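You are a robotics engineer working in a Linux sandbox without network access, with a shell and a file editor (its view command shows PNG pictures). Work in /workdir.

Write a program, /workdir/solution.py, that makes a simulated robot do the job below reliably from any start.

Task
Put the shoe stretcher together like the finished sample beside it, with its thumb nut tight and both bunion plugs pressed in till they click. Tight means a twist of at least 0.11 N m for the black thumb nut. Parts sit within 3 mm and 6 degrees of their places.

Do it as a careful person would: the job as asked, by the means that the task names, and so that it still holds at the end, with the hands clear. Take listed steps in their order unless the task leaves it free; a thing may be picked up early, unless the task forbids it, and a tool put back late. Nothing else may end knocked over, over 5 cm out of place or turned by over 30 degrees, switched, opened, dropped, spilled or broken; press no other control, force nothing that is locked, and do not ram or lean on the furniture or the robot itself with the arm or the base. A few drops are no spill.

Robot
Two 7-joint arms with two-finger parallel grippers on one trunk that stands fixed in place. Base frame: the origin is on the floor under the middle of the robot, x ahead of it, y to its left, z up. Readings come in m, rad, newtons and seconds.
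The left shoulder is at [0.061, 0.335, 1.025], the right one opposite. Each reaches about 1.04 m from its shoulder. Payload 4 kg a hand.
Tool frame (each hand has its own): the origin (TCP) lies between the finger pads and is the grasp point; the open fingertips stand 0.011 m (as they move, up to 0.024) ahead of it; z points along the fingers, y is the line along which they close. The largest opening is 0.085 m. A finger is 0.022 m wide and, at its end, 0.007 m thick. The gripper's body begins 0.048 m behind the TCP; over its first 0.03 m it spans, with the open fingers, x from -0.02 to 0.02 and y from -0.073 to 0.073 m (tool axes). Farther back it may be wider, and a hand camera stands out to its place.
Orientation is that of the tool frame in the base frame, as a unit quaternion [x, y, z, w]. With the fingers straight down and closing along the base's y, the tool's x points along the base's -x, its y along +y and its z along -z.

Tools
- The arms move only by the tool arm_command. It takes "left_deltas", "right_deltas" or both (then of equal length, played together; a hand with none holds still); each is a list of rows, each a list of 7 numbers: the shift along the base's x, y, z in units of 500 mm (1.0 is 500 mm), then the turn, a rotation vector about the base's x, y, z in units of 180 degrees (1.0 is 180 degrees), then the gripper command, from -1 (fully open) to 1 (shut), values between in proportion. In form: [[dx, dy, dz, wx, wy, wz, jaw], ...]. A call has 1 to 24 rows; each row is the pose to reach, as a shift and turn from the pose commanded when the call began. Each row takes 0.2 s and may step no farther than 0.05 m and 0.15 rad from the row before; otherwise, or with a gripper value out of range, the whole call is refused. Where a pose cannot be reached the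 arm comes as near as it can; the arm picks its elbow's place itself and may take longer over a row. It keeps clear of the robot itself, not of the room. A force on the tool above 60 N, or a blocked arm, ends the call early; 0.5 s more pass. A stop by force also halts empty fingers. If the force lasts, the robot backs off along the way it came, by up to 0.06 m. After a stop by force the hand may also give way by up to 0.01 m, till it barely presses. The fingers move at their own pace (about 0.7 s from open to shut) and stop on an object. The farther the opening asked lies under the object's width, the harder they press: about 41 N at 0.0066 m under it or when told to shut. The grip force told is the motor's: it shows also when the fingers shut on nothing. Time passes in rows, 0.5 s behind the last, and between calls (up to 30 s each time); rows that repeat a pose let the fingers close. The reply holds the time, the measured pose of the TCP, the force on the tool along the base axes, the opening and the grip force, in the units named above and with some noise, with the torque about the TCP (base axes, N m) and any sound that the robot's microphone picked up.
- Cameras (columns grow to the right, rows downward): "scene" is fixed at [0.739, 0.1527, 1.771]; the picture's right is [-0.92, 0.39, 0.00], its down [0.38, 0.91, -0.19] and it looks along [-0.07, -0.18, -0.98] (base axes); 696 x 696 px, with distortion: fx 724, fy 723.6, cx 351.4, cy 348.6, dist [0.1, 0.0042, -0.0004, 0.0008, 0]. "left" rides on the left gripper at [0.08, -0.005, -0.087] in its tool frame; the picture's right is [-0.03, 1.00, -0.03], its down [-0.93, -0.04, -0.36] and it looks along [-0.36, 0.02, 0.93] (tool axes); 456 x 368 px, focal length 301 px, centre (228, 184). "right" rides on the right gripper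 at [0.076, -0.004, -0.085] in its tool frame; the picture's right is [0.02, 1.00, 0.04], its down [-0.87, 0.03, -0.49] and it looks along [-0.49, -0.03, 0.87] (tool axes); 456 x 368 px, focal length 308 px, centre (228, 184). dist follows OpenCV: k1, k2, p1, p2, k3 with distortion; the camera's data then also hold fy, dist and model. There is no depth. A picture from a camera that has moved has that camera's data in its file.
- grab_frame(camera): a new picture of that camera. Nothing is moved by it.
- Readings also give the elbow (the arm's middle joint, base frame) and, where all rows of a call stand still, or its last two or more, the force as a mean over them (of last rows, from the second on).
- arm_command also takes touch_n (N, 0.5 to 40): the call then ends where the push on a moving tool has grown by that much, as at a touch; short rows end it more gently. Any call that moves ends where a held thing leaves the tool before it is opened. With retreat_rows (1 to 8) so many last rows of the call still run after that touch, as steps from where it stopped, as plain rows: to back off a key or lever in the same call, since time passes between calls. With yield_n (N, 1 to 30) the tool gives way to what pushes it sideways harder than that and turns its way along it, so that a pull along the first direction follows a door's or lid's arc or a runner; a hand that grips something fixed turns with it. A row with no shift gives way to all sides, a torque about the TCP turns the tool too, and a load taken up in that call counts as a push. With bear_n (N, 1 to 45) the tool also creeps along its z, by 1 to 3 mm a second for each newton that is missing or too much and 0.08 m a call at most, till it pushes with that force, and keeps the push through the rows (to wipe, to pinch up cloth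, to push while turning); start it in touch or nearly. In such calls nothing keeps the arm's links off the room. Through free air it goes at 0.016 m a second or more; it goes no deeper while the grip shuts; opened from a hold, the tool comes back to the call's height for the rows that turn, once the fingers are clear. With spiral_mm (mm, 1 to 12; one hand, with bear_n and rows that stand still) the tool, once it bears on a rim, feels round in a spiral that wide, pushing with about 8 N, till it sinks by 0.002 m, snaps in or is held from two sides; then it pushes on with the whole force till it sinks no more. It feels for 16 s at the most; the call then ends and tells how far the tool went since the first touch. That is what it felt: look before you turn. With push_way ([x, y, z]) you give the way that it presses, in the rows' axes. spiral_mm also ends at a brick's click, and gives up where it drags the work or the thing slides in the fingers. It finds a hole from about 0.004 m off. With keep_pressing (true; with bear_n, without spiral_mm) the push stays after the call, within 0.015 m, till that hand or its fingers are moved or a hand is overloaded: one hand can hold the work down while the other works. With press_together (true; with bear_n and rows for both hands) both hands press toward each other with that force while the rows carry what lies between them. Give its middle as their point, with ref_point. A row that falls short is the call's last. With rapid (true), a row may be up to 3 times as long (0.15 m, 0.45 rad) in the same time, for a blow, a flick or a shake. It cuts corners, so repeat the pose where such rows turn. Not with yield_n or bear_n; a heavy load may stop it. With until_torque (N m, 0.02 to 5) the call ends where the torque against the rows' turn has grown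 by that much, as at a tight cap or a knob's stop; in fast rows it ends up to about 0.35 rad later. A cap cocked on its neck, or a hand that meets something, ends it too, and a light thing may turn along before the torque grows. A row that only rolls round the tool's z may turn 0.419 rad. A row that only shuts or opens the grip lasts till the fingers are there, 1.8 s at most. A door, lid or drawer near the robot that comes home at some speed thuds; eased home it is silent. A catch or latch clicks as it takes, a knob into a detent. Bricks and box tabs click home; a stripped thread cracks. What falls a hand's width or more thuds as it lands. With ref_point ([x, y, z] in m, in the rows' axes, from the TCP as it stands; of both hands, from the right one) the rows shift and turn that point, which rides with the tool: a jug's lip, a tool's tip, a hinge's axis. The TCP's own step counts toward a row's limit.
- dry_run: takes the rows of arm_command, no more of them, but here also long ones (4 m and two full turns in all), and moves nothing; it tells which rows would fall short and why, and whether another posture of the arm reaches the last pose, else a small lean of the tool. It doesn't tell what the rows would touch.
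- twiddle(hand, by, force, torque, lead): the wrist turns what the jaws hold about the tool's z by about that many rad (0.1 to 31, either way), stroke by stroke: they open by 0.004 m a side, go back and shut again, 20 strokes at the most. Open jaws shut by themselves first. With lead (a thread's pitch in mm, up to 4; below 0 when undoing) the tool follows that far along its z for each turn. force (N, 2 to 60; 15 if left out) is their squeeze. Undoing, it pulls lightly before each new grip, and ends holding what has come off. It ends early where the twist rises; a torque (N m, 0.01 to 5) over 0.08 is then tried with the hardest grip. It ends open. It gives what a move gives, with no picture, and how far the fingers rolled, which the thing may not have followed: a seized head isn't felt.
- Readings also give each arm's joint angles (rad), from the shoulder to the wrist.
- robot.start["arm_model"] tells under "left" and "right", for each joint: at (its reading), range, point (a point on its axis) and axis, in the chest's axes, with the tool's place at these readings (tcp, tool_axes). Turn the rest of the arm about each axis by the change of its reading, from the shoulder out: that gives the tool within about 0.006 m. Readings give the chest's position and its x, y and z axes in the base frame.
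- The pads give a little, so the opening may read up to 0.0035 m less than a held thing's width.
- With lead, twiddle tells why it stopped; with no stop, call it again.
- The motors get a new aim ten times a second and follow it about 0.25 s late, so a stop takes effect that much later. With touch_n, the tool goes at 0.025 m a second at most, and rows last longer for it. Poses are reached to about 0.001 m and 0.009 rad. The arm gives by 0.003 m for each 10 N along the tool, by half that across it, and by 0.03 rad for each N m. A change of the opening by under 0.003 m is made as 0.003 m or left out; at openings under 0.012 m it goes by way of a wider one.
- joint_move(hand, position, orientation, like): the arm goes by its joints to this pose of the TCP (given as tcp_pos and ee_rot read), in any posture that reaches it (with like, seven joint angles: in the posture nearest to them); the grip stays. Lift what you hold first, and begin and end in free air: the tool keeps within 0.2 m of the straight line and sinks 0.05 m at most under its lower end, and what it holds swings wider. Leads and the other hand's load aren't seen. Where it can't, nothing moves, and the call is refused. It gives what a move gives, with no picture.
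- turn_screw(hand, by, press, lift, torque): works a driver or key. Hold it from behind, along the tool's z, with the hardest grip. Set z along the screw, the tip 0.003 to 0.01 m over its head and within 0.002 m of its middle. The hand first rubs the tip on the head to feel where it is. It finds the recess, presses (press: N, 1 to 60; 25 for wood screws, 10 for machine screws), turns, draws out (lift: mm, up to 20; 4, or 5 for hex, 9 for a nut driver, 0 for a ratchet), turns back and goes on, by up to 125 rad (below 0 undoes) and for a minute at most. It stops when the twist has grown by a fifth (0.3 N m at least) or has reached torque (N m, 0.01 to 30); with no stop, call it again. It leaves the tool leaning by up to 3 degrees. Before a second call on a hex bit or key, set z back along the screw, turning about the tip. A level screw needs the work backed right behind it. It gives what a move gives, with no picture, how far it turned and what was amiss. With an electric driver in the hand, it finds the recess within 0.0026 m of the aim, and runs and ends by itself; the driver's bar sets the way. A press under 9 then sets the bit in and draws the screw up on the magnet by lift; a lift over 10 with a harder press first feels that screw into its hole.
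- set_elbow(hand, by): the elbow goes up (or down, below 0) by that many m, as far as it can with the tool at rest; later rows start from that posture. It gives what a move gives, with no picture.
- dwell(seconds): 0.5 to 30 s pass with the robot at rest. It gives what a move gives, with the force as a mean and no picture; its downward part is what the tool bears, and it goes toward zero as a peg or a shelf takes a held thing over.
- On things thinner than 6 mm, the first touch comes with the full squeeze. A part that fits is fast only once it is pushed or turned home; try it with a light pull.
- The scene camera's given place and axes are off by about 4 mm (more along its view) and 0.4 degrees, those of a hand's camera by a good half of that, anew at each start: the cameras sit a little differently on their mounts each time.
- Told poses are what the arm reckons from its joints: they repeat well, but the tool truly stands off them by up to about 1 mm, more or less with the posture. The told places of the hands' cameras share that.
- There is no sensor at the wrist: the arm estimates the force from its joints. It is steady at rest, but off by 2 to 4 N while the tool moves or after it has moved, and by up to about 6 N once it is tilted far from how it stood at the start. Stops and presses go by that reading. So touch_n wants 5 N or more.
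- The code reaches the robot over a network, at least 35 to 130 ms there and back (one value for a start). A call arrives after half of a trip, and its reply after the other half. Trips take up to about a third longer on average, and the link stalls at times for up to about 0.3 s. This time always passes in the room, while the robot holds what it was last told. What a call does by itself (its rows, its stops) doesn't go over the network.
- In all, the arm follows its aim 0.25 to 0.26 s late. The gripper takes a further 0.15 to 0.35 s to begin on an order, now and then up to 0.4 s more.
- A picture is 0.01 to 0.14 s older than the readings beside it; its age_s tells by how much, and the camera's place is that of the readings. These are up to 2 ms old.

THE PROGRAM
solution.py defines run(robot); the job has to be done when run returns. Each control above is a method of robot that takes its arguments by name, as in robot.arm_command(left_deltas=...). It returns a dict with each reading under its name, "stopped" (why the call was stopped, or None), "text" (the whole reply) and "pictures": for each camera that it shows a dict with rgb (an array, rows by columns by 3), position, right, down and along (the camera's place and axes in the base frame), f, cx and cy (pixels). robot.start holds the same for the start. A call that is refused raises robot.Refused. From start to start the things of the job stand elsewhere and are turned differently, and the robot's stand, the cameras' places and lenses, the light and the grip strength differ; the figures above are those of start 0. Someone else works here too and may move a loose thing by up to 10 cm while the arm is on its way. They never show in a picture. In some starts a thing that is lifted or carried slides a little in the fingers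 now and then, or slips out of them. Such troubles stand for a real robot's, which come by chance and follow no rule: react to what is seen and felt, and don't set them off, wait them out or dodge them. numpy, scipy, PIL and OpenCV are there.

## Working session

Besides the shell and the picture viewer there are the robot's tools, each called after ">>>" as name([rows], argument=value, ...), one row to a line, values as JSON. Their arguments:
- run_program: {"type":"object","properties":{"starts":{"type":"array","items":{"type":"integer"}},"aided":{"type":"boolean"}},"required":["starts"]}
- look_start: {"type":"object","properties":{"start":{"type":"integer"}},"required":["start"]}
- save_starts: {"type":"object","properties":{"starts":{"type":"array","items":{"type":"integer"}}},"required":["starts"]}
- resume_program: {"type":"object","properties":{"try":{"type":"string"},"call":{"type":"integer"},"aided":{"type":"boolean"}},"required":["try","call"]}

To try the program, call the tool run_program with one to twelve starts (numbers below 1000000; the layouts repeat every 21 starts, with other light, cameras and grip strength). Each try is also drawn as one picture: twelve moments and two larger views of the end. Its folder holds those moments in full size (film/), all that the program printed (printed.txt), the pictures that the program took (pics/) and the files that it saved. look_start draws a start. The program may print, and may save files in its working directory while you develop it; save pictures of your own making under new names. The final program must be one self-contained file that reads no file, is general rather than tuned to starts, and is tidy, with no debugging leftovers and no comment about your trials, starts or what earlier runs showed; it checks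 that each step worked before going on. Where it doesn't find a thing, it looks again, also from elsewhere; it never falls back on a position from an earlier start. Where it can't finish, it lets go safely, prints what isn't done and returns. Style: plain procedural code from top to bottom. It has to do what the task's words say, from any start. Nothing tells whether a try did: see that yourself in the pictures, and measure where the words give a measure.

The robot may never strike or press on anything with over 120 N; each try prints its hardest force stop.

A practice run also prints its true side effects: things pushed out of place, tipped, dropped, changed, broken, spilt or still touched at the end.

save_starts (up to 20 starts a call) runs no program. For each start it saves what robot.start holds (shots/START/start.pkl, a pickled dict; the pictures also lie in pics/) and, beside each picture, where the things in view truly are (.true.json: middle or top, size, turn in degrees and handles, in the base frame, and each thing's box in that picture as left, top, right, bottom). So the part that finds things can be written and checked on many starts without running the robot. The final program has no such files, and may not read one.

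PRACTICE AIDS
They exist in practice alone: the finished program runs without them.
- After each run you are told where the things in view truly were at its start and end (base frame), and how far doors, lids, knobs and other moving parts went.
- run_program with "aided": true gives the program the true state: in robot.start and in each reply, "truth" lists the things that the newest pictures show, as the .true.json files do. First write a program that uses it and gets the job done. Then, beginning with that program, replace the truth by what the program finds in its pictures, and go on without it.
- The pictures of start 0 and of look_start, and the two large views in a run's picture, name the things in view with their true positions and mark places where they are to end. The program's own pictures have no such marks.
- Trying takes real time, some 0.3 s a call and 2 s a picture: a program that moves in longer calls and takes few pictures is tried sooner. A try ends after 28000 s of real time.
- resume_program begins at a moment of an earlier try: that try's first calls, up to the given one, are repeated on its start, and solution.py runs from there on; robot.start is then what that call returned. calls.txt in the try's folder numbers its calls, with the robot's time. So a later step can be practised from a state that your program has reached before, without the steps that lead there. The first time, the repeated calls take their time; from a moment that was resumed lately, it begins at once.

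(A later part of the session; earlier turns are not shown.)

View /workdir/v/a.png

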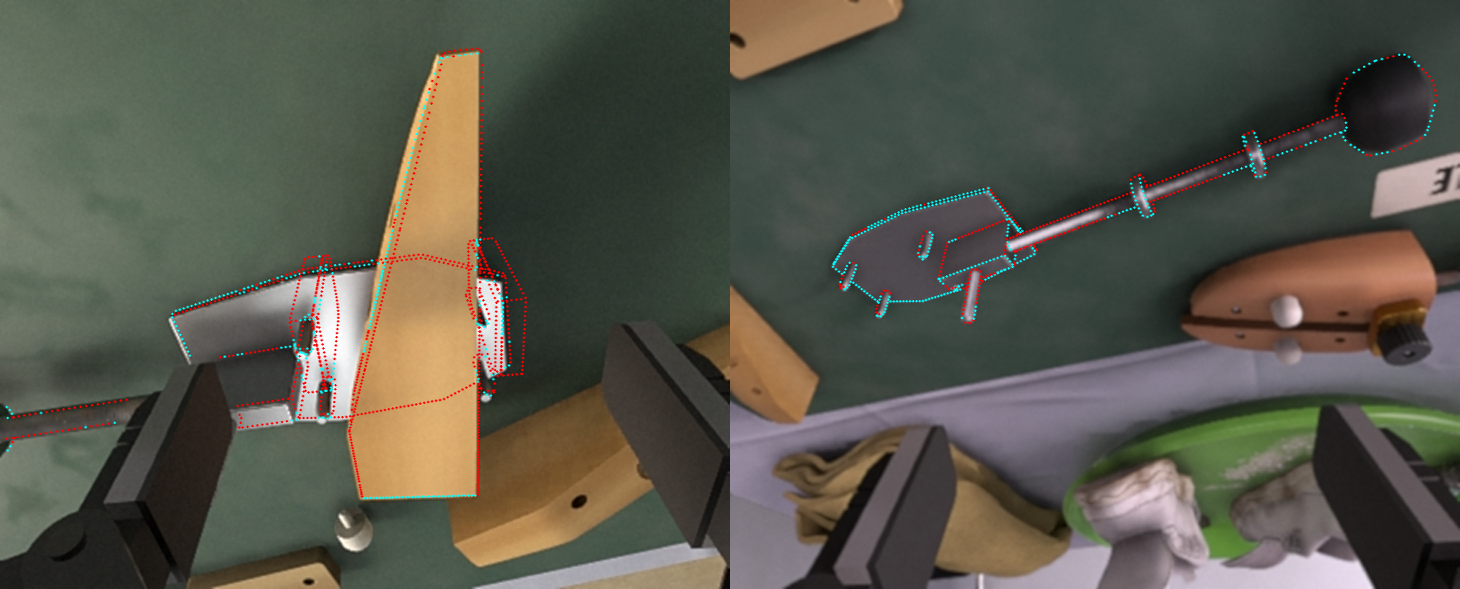

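```bash
cd /workdir && md5sum solution.py /tmp/fallback.py && wc -l src/* solution.py && cat src/60_look*
```

```text
8fe61691d2bca7ca7f651c3a3f3088bc  solution.py
8fe61691d2bca7ca7f651c3a3f3088bc  /tmp/fallback.py
    84 src/10_base.py
   187 src/20_shapes.py
   186 src/30_fit.py
   186 src/35_find.py
   155 src/40_arm.py
   468 src/50_plan.py
   380 src/60_look.py
   476 src/70_work.py
  2122 solution.py
  4244 total
# ---------------------------------------------------------------- looking at things

ROUGH_HEIGHT = 0.73     # a table's height, as a first guess for the board's
PARKED_JOINTS = [-1.1, 0.8, -1.6, 1.9, 0.7, 1.5, 2.4]
# How well a thing has to show from afar and from close by. Bright steel and the black nut show few of their edges.
LEAST_MERIT = {SAMPLE: 0.38, SPINDLE: 0.35, NUT: 0.45, **dict.fromkeys(TOES, 0.62), **dict.fromkeys(PLUGS, 0.33)}
LEAST_SHARE = {SPINDLE: 0.42, NUT: 0.44, HEEL: 0.56, BRIDGE: 0.56, **dict.fromkeys(TOES, 0.68), **dict.fromkeys(PLUGS, 0.62)}


def least_share(name, T):
    """How well a thing at that pose has to show from close by. A white plug is faint on the cloth beside the board."""
    return LEAST_SHARE[name] - 0.15 * (name in PLUGS and not on_board(T[None, :3, 3], 0))


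def park(hand):
    """Takes the hand out of the work and out of the scene camera's way."""
    goal = shift(0.38, 0.45 * SIDE[hand], 0.98) @ DOWN
    if apart(tool(hand), goal) > 0.02:
        try:
            travel(hand, goal) if BOARD in PLACE else move(hand, goal)
        except Trouble:
            play(hand, line_to(hand, shift(z=np.clip(0.95 - tool(hand)[2, 3], 0, 0.2)) @ tool(hand), 0.02))
    if apart(tool(hand), goal) > 0.02 or np.abs(reading(hand, 'joint angles') - PARKED_JOINTS).max() > 1.2:
        call('joint_move', hand=hand, position=goal[:3, 3].tolist(), orientation=[0, 1, 0, 0], like=PARKED_JOINTS)


def free_way_for(hand):
    park('left' if hand == 'right' else 'right')


def nearer_hand(point):
    """Gives the hand that is nearer to the point, open and with the other one out of its way."""
    hand = min(SIDE, key=lambda hand: norm(point - shoulder(hand)) + 0.15 * norm(point - tool(hand)[:3, 3]))
    free_way_for(hand)
    open_wide(hand)
    return hand


def open_wide(hand):
    if STATE['opening'][hand] < FULL_OPENING:
        now = tool(hand)
        rise = safe_levels(hand, [now], make_relief(), FULL_OPENING)[0] - now[2, 3]
        if rise > 0:
            move(hand, shift(z=rise) @ now, 0.015)
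        grip(hand, FULL_OPENING)


def vantage(hand, point, distance, views=()):
    """A pose in which the hand's camera faces the point, from another side than in the views so far."""
    mount = STATE['mount'][hand]
    aim = put(mount, unit([0, -0.15, 1]) * distance)
    poses = np.array([shift(*point) @ turn(z=yaw) @ DOWN @ turn(y=pitch) @ shift(*-aim)
                      for yaw in np.arange(18) * PI / 9 for pitch in (-0.45, -0.1, 0.3, 0.6, 0.9)])
    eyes = (poses @ mount)[:, :3, 3]
    costs = strain(hand, poses) + [0.2 * norm(rotvec(T @ inv(tool(hand)))) for T in poses]
    costs += 40 * np.maximum(safe_levels(hand, poses, make_relief()) - poses[:, 2, 3], 0)
    for view in views:
        costs += 2 * np.exp(-2 * np.sum((unit(eyes - point) - unit(view['T'][:3, 3] - point)) ** 2, 1))
    if not np.isfinite(costs.min()):
        raise Trouble('the place is out of sight')
    return poses[costs.argmin()]


def views_round(hand, pose, spread):
    """Views from both sides of a pose and, last, from the pose itself or from as near over it as is safe."""
    views = []
    nearer = np.sign(pose[:3, 1] @ (tool(hand) - pose)[:3, 3] + 1e-9)
    for side in (nearer, -nearer, 0):
        if side == 0 or np.isfinite(strain(hand, shift(z=0.02) @ pose @ shift(y=side * spread), 1.04)):
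            travel(hand, pose @ shift(y=side * spread))
            views.append(look(hand))
    return views


def scene_view():
    picture = call('grab_frame', camera='scene')['pictures']['scene']
    return make_view(picture, STATE['scene error'] @ told_camera(picture))


def besides(*names):
    """The shapes of what else stands on the board."""
    return shapes_of(set(PLACE) - {BOARD, *names})


def lookalikes(name):
    """The shapes in whose place that thing is not sought. A plug may stand on the holder, a fallen part lie on the spindle."""
    spared = [name] + [HOLDER] * (name in PLUGS)
    if name not in STATE['tumbled'] or SPINDLE not in PLACE:
        return besides(*spared)
    return besides(SPINDLE, *spared) + [piece for part in STATE['built'] if MATERIALS[part] == MATERIALS[name]
                                        for piece in moved(SHAPE[part], PLACE[SPINDLE] @ seat(part))]


def covered(views, shape):
    return [dict(view, cover=view['cover'] + shape) for view in views]


def in_sight(view, name, T):
    return in_picture(view, project(view, put(T, corners(name)))).mean()


def forget_moved(view):
    """Drops the places at which the view no longer shows the thing."""
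    for name in set(PLACE) - {BOARD, *PLUGS}:
        T, share, *_ = fit(covered([view], besides(name)), SHAPE[name], PLACE[name], [3 * MM, 3 * MM, 0, 0, 0, 0.03], (3, 2, 1, 1))
        if in_sight(view, name, T) > 0.6 and (share < 0.45 or apart(T, PLACE[name]) > 8 * MM):
            STATE['last seen'][name] = PLACE.pop(name)


def note_bare_ends(view):
    """Notes each end of the table that shows in one plain colour, and so has nothing on it."""
    for end in (1, -1):
        points = put(PLACE[BOARD], grid(0.05, 0.1, 0.01).reshape(-1, 3) + [0.51 * end, 0.11, -0.012])
        seen = in_picture(view, project(view, points)) & ~hidden(points, view['T'][:3, 3], view['cover'], MM)
        tint = read_pixels(view['tint'], project(view, points[None]))[0, seen]
        if seen.mean() > 0.75 and np.mean(norm((tint - np.median(tint, 0)) * [1, 1, 0.2], axis=1) < 0.1) > 0.93:
            STATE['bare ends'].add(end)


def note_missing(view):
    """Looks in the view for every thing whose place is not known; first for the sample, whose parts look like the loose ones.

    Gives the doubtful sightings of fallen parts: (merit, name, pose).
    """
    doubtful = []
    for name in MATERIALS:
        if name in PLACE or name in STATE['built'] or name not in (SAMPLE, SPINDLE) and SAMPLE not in PLACE:
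            continue
        for merit, T in search(view, name, lookalikes(name)):
            if name in PLACE or any(norm(middle(name, T)[:2] - point[:2]) < 0.015 for point in STATE['not at'].get(name, [])):
                continue
            fallen, near = name in STATE['tumbled'], on_board(middle(name, T)[None], -0.03)
            if merit > (0.5 if may_have_rolled(name) else 0.25 if fallen and near else LEAST_MERIT.get(name, 0.5)):
                PLACE[name] = T
                STATE['measured'].discard(name)
            elif fallen and name in SEAT and merit > (0.22 if may_have_rolled(name) or not near else 0.1):
                doubtful.append((merit + 0.08 * near, name, T))
    return doubtful


def find(*wanted):
    """Brings the things' places up to date, and searches the table with the hands' cameras for wanted ones."""
    for hand in SIDE:
        park(hand)
    view = scene_view()
    forget_moved(view)
    note_bare_ends(view)
    doubtful = note_missing(view)
    spots = list(put(PLACE[BOARD], [(x, y, 0) for y in (0.07, -0.12) for x in (-0.2, -0.33, 0, 0.17, 0.33)]))
    spots.sort(key=lambda spot: bool(in_picture(view, project(view, spot), 90)))
    spots[:0] = [middle(name, STATE['last seen'][name]) for name in wanted if name not in PLACE and name in STATE['last seen']]
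    if any(may_have_rolled(name) for name in wanted):
        spots += list(put(PLACE[BOARD], [(0.47, 0.1, 0), (0.47, -0.1, 0), (-0.47, -0.1, 0), (0.25, 0.19, 0), (0, 0.19, 0)]))
    for spot in spots:
        missing = [name for name in wanted if name not in PLACE]
        if not missing:
            return
        hand = nearer_hand(spot)
        travel(hand, vantage(hand, spot, 0.26 if set(missing) <= set(PLUGS) else 0.36))
        doubtful += note_missing(look(hand))
    for _, name, T in sorted(doubtful, key=lambda sighting: -sighting[0]):
        if name in wanted:
            PLACE.setdefault(name, T)
    if not set(wanted) <= set(PLACE):
        STATE['not at'].clear()


def measure(views, name, starts):
    """The pose of a thing by close views, the share of its edges that they bear out, and the factor on its size."""
    views, lean = covered(views, besides(name)), 0 if name == SPINDLE else 0.15
    T, share, growth = best_fit(views, SHAPE[name], starts, [5 * MM] * 3 + [lean, lean, 0.15], (8, 5, 3, 2, 1.5, 1, 1),
                                growth=STATE['size doubt'])
    if lean and tilt(T) < 0.05:
        level = pose_change(shift(*middle(name, T)), np.r_[0, 0, 0, between(T[:3, 2], UP), 0]) @ T
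        T, share, *_ = fit(views, SHAPE[name], level, [3 * MM] * 3 + [0, 0, 0.05], (1.5, 1, 1))
    return T, share, growth


def turned_in_place(name, T, ways):
    return [shift(*(middle(name, T) - middle(name, way))) @ way for way in turn(z=heading(T)) @ np.array(ways)]


def other_ways(name, T):
    """Poses in which a small thing would take up the same room."""
    return [T] if name in TOES or name == SPINDLE else [T] + turned_in_place(name, T, ways_to_lie(name))


def nudged(name, T):
    """Poses a little off T, from which a fit may find a better match. A block that has tumbled is also rolled."""
    step = np.r_[[2.5 * MM] * 3, 0, 0, 5 * MM / np.ptp(corners(name), axis=0).max(), 0]
    poses = [pose_change(shift(*middle(name, T)), sign * step * np.eye(7)[axis]) @ T for axis in (0, 1, 2, 5) for sign in (1, -1)]
    return poses + [T @ turn(x=roll) for roll in (0.25, -0.25, 0.5, -0.5, 0.75, -0.75) if name in BLOCKS and tilt(T) > 0.3]


def tumbled_ways(view, name, T):
    """The likeliest poses of a fallen thing that shows in the view about where it would at T."""
    centre, level, starts = bulk(name).mean(0), shift(z=ground(T[:3, 3]) + 5 * MM) @ turn(z=heading(T)), []
    for way in ways_to_tumble(name):
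        lying = level @ resting(name, way)
        point = put(lying, centre)
        starts.append(shift(*on_level(view['T'][:3, 3], put(T, centre), min(point[2], level[2, 3] + 0.023)) - point) @ lying)
    found = [fit([view], SHAPE[name], start, [0.012] * 3 + [0.3] * 3, (10, 7, 5, 3, 2, 1.5), shift(*put(start, centre)))
             for start in slide_onto_edges(view, SHAPE[name], starts, 45 if name in BLOCKS else 24)[:160]]
    return [result[0] for result in sorted(found, key=lambda result: -result[3])[:12]]


def right_way_up(views, T):
    """That pose of the heel or the same turned over, whichever suits the slot. Faint edges, like the wood's grain, count against."""
    def support(pose):
        matches = filter(None, (match_edges(view, SHAPE[HEEL], pose, 1.5) for view in covered(views, besides(HEEL))))
        return sum(np.sum(clarity * (np.abs(offset) < 1.5) - 0.75) for _, _, offset, clarity in matches)
    return max(T, T @ upside_down(HEEL), key=support)


def inspect(name):
    """Measures a thing, and what lies round it, from close by. Gives the views."""
    point = middle(name, PLACE[name])
    hand, along = nearer_hand(point), put(inv(PLACE[BOARD]), point)[0]
    if abs(along) > 0.38 and np.sign(along) not in STATE['bare ends']:
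        travel(hand, vantage(hand, put(PLACE[BOARD], [0.5 * np.sign(along), 0.1, 0]), 0.42))
        note_bare_ends(look(hand))
    views = views_round(hand, vantage(hand, point, 0.15 + 0.3 * np.ptp(corners(name), axis=0).max()), 0.045)
    T, share, _ = measure(views, name, other_ways(name, PLACE[name]))
    if share < 0.8:
        rough = [pose for _, pose in search(views[-1], name, lookalikes(name)) if norm(middle(name, pose) - point) < 0.13][:2]
        T, share, _ = measure(views, name, [T] + [way for pose in rough for way in other_ways(name, pose)])
        if share < min(LEAST_SHARE[name] + 0.15, 0.75) and name in SEAT:
            rough.append(PLACE[name])
            T, share, _ = measure(views, name, [T] + [way for pose in rough for way in tumbled_ways(views[-1], name, pose)])
    for _ in range(4):
        before = share
        T, share, _ = measure(views, name, other_ways(name, T) + nudged(name, T))
        if share < before + 0.03:
            break
    points = put(T, bulk(name))
    afloat = np.min(points[:, 2] - heights_under(make_relief([name]), 0, points)) > 0.014
    buried = min(hidden(points, view['T'][:3, 3], besides(name), -MM).mean() for view in views) > 0.5
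    if share < least_share(name, T) or buried or afloat and share < 0.75:
        STATE['last seen'][name] = PLACE.pop(name)
        STATE['not at'].setdefault(name, []).append(point)
        raise Trouble(f'the {name} is not where it seemed to be')
    if name == HEEL:
        T = right_way_up(views, T)
    if name in (BRIDGE, NUT) and tilt(T) > PI / 2:
        T = T @ upside_down(name)
    if name in PLUGS or name == NUT:
        T = shift(*T[:3, 3]) @ turn(z=np.arctan2(T[1, 2], T[0, 2])) @ turn(y=tilt(T))
    PLACE[name] = T
    STATE['measured'].add(name)
    for other in set(PLACE) - {name, SPINDLE, *PLUGS}:
        if other == BOARD or in_sight(views[-1], other, PLACE[other]) > 0.4:
            leeway = [3 * MM, 3 * MM, 0, 0, 0, 0.003] if other == BOARD else [3 * MM, 3 * MM, MM, 0, 0, 0.05]
            T, share, *_ = fit(covered(views, besides(other)), SHAPE[other], PLACE[other], leeway)
            if share > 0.6:
                PLACE[other] = shift(z=(PLACE[other] - T)[2, 3]) @ T
    return views


def size_up():
    """Finds the board and all on it, the cameras' true places, the board's height and the parts' size."""
    STATE.update({'size doubt': 0.025, 'scene error': np.eye(4)})
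    PLACE.clear()
    make_shapes(1.0)
    for hand in SIDE:
        park(hand)
        calibrate(hand)
    PLACE[BOARD] = find_board(scene_view(), ROUGH_HEIGHT)
    find(SPINDLE)
    need(SPINDLE)
    views = inspect(SPINDLE)
    for _ in range(3):
        PLACE[SPINDLE], _, growth = measure(views, SPINDLE, [PLACE[SPINDLE]])
        make_shapes(STATE['size'] * growth)
    STATE['size doubt'] = 0.0
    spindle = PLACE[SPINDLE]
    for hand in SIDE:
        park(hand)
    view = scene_view()
    PLACE.clear()
    PLACE[BOARD] = find_board(view, spindle[2, 3])
    starts = [shift(x, y) @ spindle for x, y in itertools.product((-0.01, 0, 0.01), repeat=2)]
    seen, share, _ = best_fit([view], SHAPE[SPINDLE], starts, [0.01, 0.01, 0, 0, 0, 0.004])
    if share < LEAST_SHARE[SPINDLE]:
        raise Trouble('the spindle has been moved')
    STATE['scene error'] = spindle @ inv(seen)
    PLACE.update({BOARD: STATE['scene error'] @ PLACE[BOARD], SPINDLE: spindle})
    find(SAMPLE)
    need(SAMPLE)
    find(*MATERIALS)


def need(*names):
    for name in names:
        if name not in PLACE:
            STATE['tumbled'].add(name)
            raise Trouble(f'the {name} is nowhere to be seen')


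def fit_spindle(views, part, start, leeway):
    """The spindle's pose as it counts for that part. The toe blocks have play on their pins, so a plug goes by its own one."""
    if part not in PLUGS:
        return fit(views, SHAPE[SPINDLE], start, leeway, (8, 5, 3, 2, 1.5, 1, 1))[:2]
    own = list(TOES)[PLUGS.index(part)]
    rest = [piece for other in STATE['built'] if other != own for piece in moved(SHAPE[other], start @ seat(other))]
    T, share, *_ = fit(covered(views, rest), SHAPE[own], start @ seat(own), leeway, (5, 3, 2, 1.5, 1, 1))
    return T @ inv(seat(own)), share


def sight_spindle(views, part):
    """Brings the spindle's place up to date from close views; a single view does not tell its height.

    The held heel hides too much to tell the heading: that is kept, but for a swing about the heavy toe end.
    """
    views, T, least = covered(views, besides(SPINDLE)), PLACE[SPINDLE], LEAST_SHARE[SPINDLE] - 0.05
    starts = [T] + [T @ shift(x, y) for x, y in itertools.product((-2.5 * MM, 2.5 * MM), repeat=2) if views[1:]]
    if part == HEEL and HELD:
        leeway, least = ([3 * MM, 3 * MM, 1.5 * MM, 0, 0, 0], 0.28) if views[1:] else ([2 * MM, 0.2 * MM, 0, 0, 0, 0.01], 0.15)
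        T, share, _ = best_fit(views, SHAPE[SPINDLE], starts, leeway, (8, 5, 3, 2, 1.5, 1, 1), T @ shift(x=0.04))
    elif views[1:]:
        T, share = max((fit_spindle(views, SPINDLE, start, [3 * MM, 3 * MM, 1.5 * MM, 0, 0, 0.03]) for start in starts),
                       key=lambda found: found[1])
        if part in PLUGS:
            T = fit_spindle(views, part, T, [MM, MM, MM, 0, 0, 0.02])[0]
    else:
        T, share = fit_spindle(views, part, T, [2 * MM, 2 * MM, 0, 0, 0, 0.005])
    if share < least:
        STATE['last seen'][SPINDLE] = PLACE.pop(SPINDLE)
        raise Trouble('the spindle has been moved')
    PLACE[SPINDLE] = T


def views_of_seat(name):
    """Views from three sides of a part that was put on the spindle, each lined up with the rest of the work."""
    set_built([part for part in STATE['built'] if part != name])
    PLACE.setdefault(name, PLACE[SPINDLE] @ seat(name))
    point, views = middle(name, PLACE[name]), []
    hand = nearer_hand(point)
    for _ in range(3):
        travel(hand, vantage(hand, point, 0.135 + 0.4 * np.ptp(corners(name), axis=0).max(), views))
        views.append(look(hand))
    sight_spindle(views, name)
    for view in views:
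        seen = fit_spindle(covered([view], besides(SPINDLE)), name, PLACE[SPINDLE], [0.5 * MM] * 3 + [0] * 3)[0]
        view['T'] = PLACE[SPINDLE] @ inv(seen) @ view['T']
    return views


def off_seat(name):
    """Looks at a part that was put on the spindle, and gives its pose as seen from its seat."""
    views = views_of_seat(name)
    home = PLACE[SPINDLE] @ seat(name)
    shape = SHAPE[name][:1] if name in PLUGS else SHAPE[name]
    yaws = (0, 0.3, -0.3) if name == BRIDGE else (0,)
    starts = [shift(z=z * MM) @ home @ turn(z=yaw) for z in np.linspace(0, MEETS[name], 4) for yaw in yaws]
    PLACE[name], share, _ = best_fit(covered(views, besides(name)), shape, starts, [3 * MM] * 3 + [0.1] * 3)
    if share < LEAST_SHARE[name]:
        askew = turned_in_place(name, shift(z=MEETS[name] * MM) @ home, [T for T in ways_to_tumble(name) if tilt(T) < 1.1])
        PLACE[name], share, _ = measure(views, name, [PLACE[name]] + askew)
    if share < LEAST_SHARE[name] - 0.04:
        STATE['last seen'][name] = PLACE.pop(name)
        STATE['tumbled'].add(name)
        raise Trouble(f'the {name} is not on the spindle')
    return inv(home) @ PLACE[name]


def nut_off_seat():
    error = off_seat(NUT)
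    set_built(STATE['built'] + [NUT])
    return error


def bridge_angle():
    """Looks how far the bridge plate stands turned under the nut."""
    views = views_of_seat(BRIDGE)
    starts = [PLACE[SPINDLE] @ seat(BRIDGE) @ turn(z=yaw) for yaw in np.arange(-8, 8) * PI / 16]
    T = best_fit(covered(views, besides(BRIDGE)), SHAPE[BRIDGE], starts, [MM] * 3 + [0.02, 0.02, 0.1])[0]
    set_built(STATE['built'] + [BRIDGE])
    return heading(inv(PLACE[SPINDLE]) @ T)
```

```bash
cd /workdir && sed -n 1,330p src/70_work*
```

```text
# ---------------------------------------------------------------- handling parts

# Where a part is tried, one place after the other, in mm from where its seat is seen.
FEELING = [(0, 0), (0, 0), (0.7, 0), (-0.7, 0), (0, 0.7), (0, -0.7), (1.1, 1.1), (-1.1, -1.1), (1.1, -1.1), (-1.1, 1.1)]


def take(hand, name, grasp):
    """Shuts the hand on a thing where it lies."""
    free_way_for(hand)
    open_wide(hand)
    views = views_round(hand, shift(z=0.035) @ grasp['pose'] @ grasp['T'], 0.03)
    T, share, *_ = fit(covered(views, besides(name)), SHAPE[name], grasp['pose'], [2 * MM] * 3 + [0, 0, 0.03])
    last_share = fit(covered(views[-1:], besides(name)), SHAPE[name], T, [MM, MM, 0, 0, 0, 0], (1.5, 1))[1]
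    if min(share, last_share + 0.1) < least_share(name, T) - 0.08 or apart(T, grasp['pose']) > 5 * MM:
        raise Trouble(f'the {name} has been moved')
    goal = T @ grasp['T']
    STATE['failed grasps'].append(grasp['pose'] @ grasp['T'])
    grip(hand, grasp['opening'])
    settle(hand, shift(z=(tool(hand) - goal)[2, 3]) @ goal)
    if lower(hand, goal, 8):
        if apart(tool(hand), goal) > 3 * MM:
            raise Trouble(f'something is in the way at the {name}')
        move(hand, shift(z=MM) @ tool(hand))
    hold = inv(tool(hand)) @ T
    if grasp['square'] and name != SPINDLE:
        grip(hand, grasp['width'] + 2 * MM)
    width = grip(hand, max(grasp['width'] - 0.014, 0))
    if abs(width + 1.5 * MM - grasp['width']) > (4 if grasp['square'] else 9) * MM:
        raise Trouble(f'the fingers missed the {name} and shut to {width / MM:.1f} mm')
    STATE.update({'failed grasps': [], 'clicked': False})
    HELD[hand] = name, shift(y=(inv(grasp['T']) - hold)[1, 3]) @ hold
    STATE['last seen'][name] = PLACE.pop(name)
    STATE['taken at'], STATE['first hold'] = tool(hand), HELD[hand][1]


def lift(hand):
    """Lifts the part that was just taken. A heel that has tipped over on the rod is first drawn off along its slot."""
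    name, hold = HELD[hand]
    T = tool(hand) @ hold
    if name == HEEL and tilt(T) > 0.2 and norm(middle(HEEL, T) - middle(HEEL, PLACE[SPINDLE] @ seat(HEEL))) < 0.03:
        move(hand, shift(*0.028 * T[:2, 2], 0.028 * max(T[2, 2], 0.04)) @ tool(hand), 0.005)
    move(hand, shift(z=0.02) @ tool(hand), 0.005)


def as_held(hand):
    """The grasp that the hand has of its load, as the only way to carry it."""
    return {hand: [dict(T=inv(HELD[hand][1]), width=float(reading(hand, 'gripper_width')), cost=0)]}


def check_hold(hand, view):
    """Sees how the part really lies in the fingers. One that has slid far in them has to be taken anew."""
    name, hold = HELD[hand]
    view, first = dict(view, cover=view['fingers']), view['tool'] @ STATE['first hold']
    start, pads = view['tool'] @ hold if name in BLOCKS else first, view['tool'] @ shift(z=0.015)
    leeway = [MM, MM, MM, 0.02, 0.03, 0.02] if name in BLOCKS else [MM, MM, 0.5 * MM, 0.01, 0.02, 0.01]
    T, share, *_ = fit([view], SHAPE[name], start, leeway, frame=pads)
    if name in BLOCKS and share < 0.8:
        for x, z, pitch in itertools.product((-4 * MM, 4 * MM), (-2 * MM, 4 * MM, 10 * MM), (-0.3, -0.15, 0, 0.15, 0.3)):
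            slid = pose_change(pads, np.array([x, 0, z, 0, pitch, 0, 0])) @ start
            other, better, *_ = fit([view], SHAPE[name], slid, np.multiply(leeway, [3, 1, 3, 3, 4, 1]),
                                    (10, 7, 5, 3, 2, 1.5, 1, 1), pads)
            if better - 0.1 > share:
                T, share = other, better - 0.1
    firm = share > (0.55 if name in TOES else 0.35) and apart(T @ inv(first) @ pads, pads) < (6 if name in BLOCKS else 2.5) * MM
    if firm or name in BLOCKS:
        HELD[hand] = name, inv(view['tool']) @ T
    if not firm:
        raise Trouble(f'the {name} has slid in the fingers')


def let_go(hand):
    """Opens the fingers a little and draws them up."""
    if hand in HELD:
        name, hold = HELD.pop(hand)
        PLACE[name] = tool(hand) @ hold
    grip(hand, min(reading(hand, 'gripper_width') + 6.5 * MM, FULL_OPENING))
    move(hand, shift(z=0.025) @ tool(hand), 0.005)


def lay_down(hand, pose):
    """Carries the held part to a free spot and sets it down there."""
    goal = pose @ inv(HELD[hand][1])
    travel(hand, goal)
    if lower(hand, shift(z=-3 * MM) @ goal, 6):
        if apart(tool(hand), goal) > 0.012:
            if HELD[hand][0] in BLOCKS:
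                check_hold(hand, look(hand))
            raise Trouble(f'something is in the way under the {HELD[hand][0]}')
        move(hand, shift(z=0.5 * MM) @ tool(hand))
    let_go(hand)


def aim(hand, grasp, target, views=()):
    """Sees the held part and the spindle in the same pictures, and gives the tool's pose that brings the part to the target."""
    name, views = HELD[hand][0], views or [look(hand)]
    check_hold(hand, views[-1])
    sight_spindle(views, name)
    turned = norm(rotvec(grasp['T'] @ HELD[hand][1])) > 0.08
    if turned and not best_carry(as_held(hand), [shift(z=(LET_GO[name] + 1) * MM) @ PLACE[SPINDLE] @ target], make_relief()):
        raise Trouble(f'the {name} has turned in the fingers')
    return PLACE[SPINDLE] @ target @ inv(HELD[hand][1])


def is_engaged(name, miss, attempt):
    """Whether a part that has stopped that far (mm) from its seat is on its pins, rod or stud, or in its hole."""
    slack = 4 if name not in PLUGS else 2.5 if miss[2] < 6 else (1.5 if miss[2] < 7 else 1) + attempt / 10
    return norm(miss[:2]) < slack and miss[2] < ENGAGED[name] + (0 if name == NUT else min(attempt, 5) / 4)


def comes_free(hand, height):
    """Draws the held part up again, and tells whether it came free. A plug that lifts the work is in its hole, and goes back."""
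    name, touch = HELD[hand][0], tool(hand)
    move(hand, shift(z=height) @ touch, 0.005)
    if name in PLUGS:
        views = covered([look(hand)], besides(SPINDLE))
        if fit_spindle(views, name, PLACE[SPINDLE], [2 * MM, 2 * MM, 0, 0, 0, 0.005])[1] < LEAST_SHARE[SPINDLE] - 0.05:
            lower(hand, touch, 12)
            return False
    return True


def put_on(hand, grasp, target):
    """Lowers the held part toward that pose on the spindle till it is engaged, and lets it go."""
    name = HELD[hand][0]
    over = shift(z=(MEETS[name] + 4) * MM)
    past_the_stud = shift(y=2.5 * MM * TOES[name][0] if name in TOES else 0) @ over @ target
    check_hold(hand, look(hand))
    goal = aim(hand, grasp, past_the_stud, views_round(hand, PLACE[SPINDLE] @ past_the_stud @ grasp['T'], 0.025))
    travel(hand, goal)
    if lower(hand, goal, 10):
        raise Trouble(f'something is in the way of the {name}')
    for attempt, (x, y) in enumerate(FEELING):
        goal = aim(hand, grasp, shift(x * MM, y * MM) @ target)
        settle(hand, shift(z=-2 * MM) @ over @ goal)
        force = 12 if name in PLUGS or attempt > 0 and name not in BLOCKS else 7
        lower(hand, shift(z=-(12 if name in PLUGS else 3) * MM) @ goal, force)
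        goal = aim(hand, grasp, target)
        miss = ((tool(hand) - goal) @ HELD[hand][1])[:3, 3] / MM
        if is_engaged(name, miss, attempt) or not comes_free(hand, max(MEETS[name] + 4 - miss[2], 3) * MM):
            let_go(hand)
            return
    raise Trouble(f'the {name} does not go on')


def put_away(name, room):
    """Takes a loose part away from those points; tells whether there was a way to."""
    inspect(name)
    carry = plan_clearing(name, room)
    if carry:
        hand, grasp, pose = carry
        take(hand, name, grasp)
        lift(hand)
        lay_down(hand, pose)
    return bool(carry)


def slide_spindle(name):
    """Moves the spindle toward where that part can be worked on, or first a loose part that is in its way."""
    plan = plan_slide(name)
    if not plan:
        room = room_for_slide(name)
        if any(gap(taken_up_by(part), room) < 0.02 and put_away(part, room) for part in loose_parts()):
            return
        plan = plan_slide(name, final=False)
    if not plan:
        raise Trouble(f'there is no room to fit the {name}')
    hand, grasp, poses = plan
    riders = {part: inv(PLACE[SPINDLE]) @ PLACE[part] for part in SEAT if over_seat(part)}
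    take(hand, SPINDLE, grasp)
    if poses[1:]:
        height, hold = tool(hand)[2, 3], HELD[hand][1]
        play(hand, [shift(z=height - T[2, 3]) @ T for T in poses[1:] @ inv(hold)], touch_n=14)
        let_go(hand)
    else:
        lift(hand)
        lay_down(hand, poses[0])
    PLACE.update({part: PLACE[SPINDLE] @ T for part, T in riders.items()})
    STATE['measured'].discard(SPINDLE)


def make_room(name):
    """Moves the nearest thing that can be moved away from a part that the fingers cannot get at."""
    room = taken_up_by(name)
    gaps = {other: gap(taken_up_by(other), room) for other in loose_parts() + [SPINDLE] if other != name}
    for other in sorted(gaps, key=gaps.get):
        if other == SPINDLE and gaps[other] < 0.1:
            slide_spindle(name)
            return
        if gaps[other] < 0.045 and put_away(other, room):
            return
    raise Trouble(f'the {name} cannot be taken where it lies')


def bring(name):
    """Takes a loose part one step on: onto the spindle if it can be done, else to where it can."""
    inspect(name)
    if name in PLUGS and over_seat(name):
        return
    carry, direct = plan_carry(name) if workable(name) else (None, False)
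    if not carry:
        STATE['failed grasps'].clear()
        if workable(name):
            make_room(name)
        else:
            slide_spindle(name)
        return
    hand, grasp, pose = carry
    target = shift(z=-LET_GO[name] * MM) @ inv(PLACE[SPINDLE]) @ pose
    take(hand, name, grasp)
    lift(hand)
    if direct:
        put_on(hand, grasp, target)
    else:
        lay_down(hand, pose)


def stand_over(name, hands, grasps, relief):
    """The best of those hands and grasps for work on that part; if none reaches it, the spindle is moved."""
    plan = best_carry(dict.fromkeys(hands, grasps), [shift(z=8 * MM) @ PLACE[SPINDLE]], relief)
    if not plan:
        slide_spindle(name)
        raise Trouble(f'the {name} was out of reach')
    return plan[:2]


def give(hand, force):
    """How far the arm's joints let the tool shift and turn under that force on the fingertips."""
    T = tool(hand)
    joints = np.array([shoulder(hand), reading(hand, 'elbow'), put(T, [0, 0, -WRIST_TO_TCP])])
    turns = np.cross(put(T, [0, 0, 0.02]) - joints, force) / np.array([[1000], [1000], [400]])
    return np.cross(turns, T[:3, 3] - joints).sum(0), turns.sum(0)


def press(hand, force, depth):
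    """Pushes straight down, step by step, till something snaps or that force or depth is reached; then eases off."""
    start, rest, pushed, STATE['clicked'] = tool(hand), reading(hand, 'ft_force'), np.zeros(6), False
    for _ in range(30):
        now = tool(hand)
        step, twist = give(hand, -4 * UP)
        goal = at(turn(*twist) @ start, np.r_[start[:2, 3], now[2, 3]] + step)
        pushed += np.r_[(goal - now)[:3, 3], rotvec(goal @ inv(now))]
        if play(hand, line_to(hand, goal, 1.5 * MM) + [goal] * 2)['stopped']:
            return
        if STATE['clicked'] or (reading(hand, 'ft_force') - rest)[2] > force or (start - tool(hand))[2, 3] > depth:
            break
    now = tool(hand)
    eased = at(turn(*-pushed[3:]) @ now, (2 * now - start)[:3, 3] - pushed[:3])
    play(hand, line_to(hand, eased, 5 * MM) + [eased] * 2)


def press_home(name, error):
    """Presses a part that stands proud down with the shut fingertips."""
    top = (0, 0, 13.7) if name in PLUGS else (0, 0, 49.6) if name == HEEL else (0, 8 * TOES[name][0], 31)
    grasps = upright_grasps(np.add(SEAT[name], top), 0, 0.06 if name in PLUGS else 0.4)
    hand, grasp = stand_over(name, SIDE, grasps, make_relief([name]))
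    free_way_for(hand)
    open_wide(hand)
    sight_spindle(views_round(hand, shift(z=error[2, 3] + 0.03) @ PLACE[SPINDLE] @ grasp['T'], 0.03), name)
    goal = shift(z=error[2, 3] + 2 * MM) @ PLACE[SPINDLE] @ grasp['T']
    grip(hand, 0)
    settle(hand, goal)
    press(hand, 48 if name in PLUGS else 25, error[2, 3] + 6 * MM)
    move(hand, shift(z=0.02) @ goal, 0.006)


def pinch_in_place(name, grasps, turned=0.0):
    """Shuts a hand on a part where it sits on the spindle, turns it back if it is turned by that angle, and lets go."""
    plan = best_carry(dict.fromkeys(SIDE, grasps), [PLACE[SPINDLE]], make_relief([name]))
    if plan:
        hand, grasp, _ = plan
        free_way_for(hand)
        open_wide(hand)
        sight_spindle(views_round(hand, shift(z=0.03) @ PLACE[SPINDLE] @ grasp['T'], 0.03), name)
        goal = PLACE[SPINDLE] @ turn(z=turned) @ grasp['T']
        grip(hand, grasp['width'] + 9 * MM)
        settle(hand, shift(z=0.016) @ goal)
        lower(hand, goal, 6)
        grip(hand, grasp['width'] - 4 * MM)
        if turned:
            move(hand, PLACE[SPINDLE] @ turn(z=-turned) @ inv(PLACE[SPINDLE]) @ tool(hand))
        let_go(hand)


def straighten(name, error):
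    """Pinches a plug that leans in its hole upright."""
    yaw = np.arctan2(error[1, 2], error[0, 2]) + PI / 2
    point = np.add(SEAT[name], (0, 0, max(error[2, 3] / MM + 1, 5)))
    pinch_in_place(name, [pinch(point, yaw + half + aside, 0, 15.5, 3 * abs(aside))
                          for half in (0, PI) for aside in (0, 0.3, -0.3, 0.6, -0.6)])


def refresh(*names):
    """Makes sure of the places of the spindle and of those parts."""
    find(SPINDLE, *names)
    need(SPINDLE, *names)
    if SPINDLE not in STATE['measured'] or HEEL in names:
        inspect(SPINDLE)


def fit_part(name):
    """Does what is next to get a part onto its seat; tells whether it sits there."""
    if not over_seat(name):
        refresh(name)
        bring(name)
    if not over_seat(name):
        return False
    error, room = off_seat(name), (1.5 if name in PLUGS else LET_GO[NUT] + 1.5 if name == NUT else 2.3) * MM
    if name in PLUGS and over_seat(name) and (error[2, 3] > room or not STATE['clicked']):
        if tilt(error) > 0.055 and error[2, 3] > room:
            straighten(name, error)
            error = off_seat(name)
        if over_seat(name) and tilt(error) < 0.09:
            press_home(name, error)
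            error, room = off_seat(name), room + MM * STATE['clicked']
    elif name in BLOCKS and over_seat(name) and room < error[2, 3] < 0.016:
        press_home(name, error)
        error = off_seat(name)
    if sits(name, error, room):
        print(f'The {name} {"has clicked home" if name in PLUGS and STATE["clicked"] else "is in its place"}.')
        set_built(STATE['built'] + [name])
        return True
    if over_seat(name) and name not in PLUGS:
        bring(name)
    return False


def sits(name, error, room):
    angle = 0 if name == NUT else tilt(error) if name in PLUGS else norm(rotvec(error))
    return norm(error[:2, 3]) < 2.8 * MM and error[2, 3] < room and angle < 0.1
```

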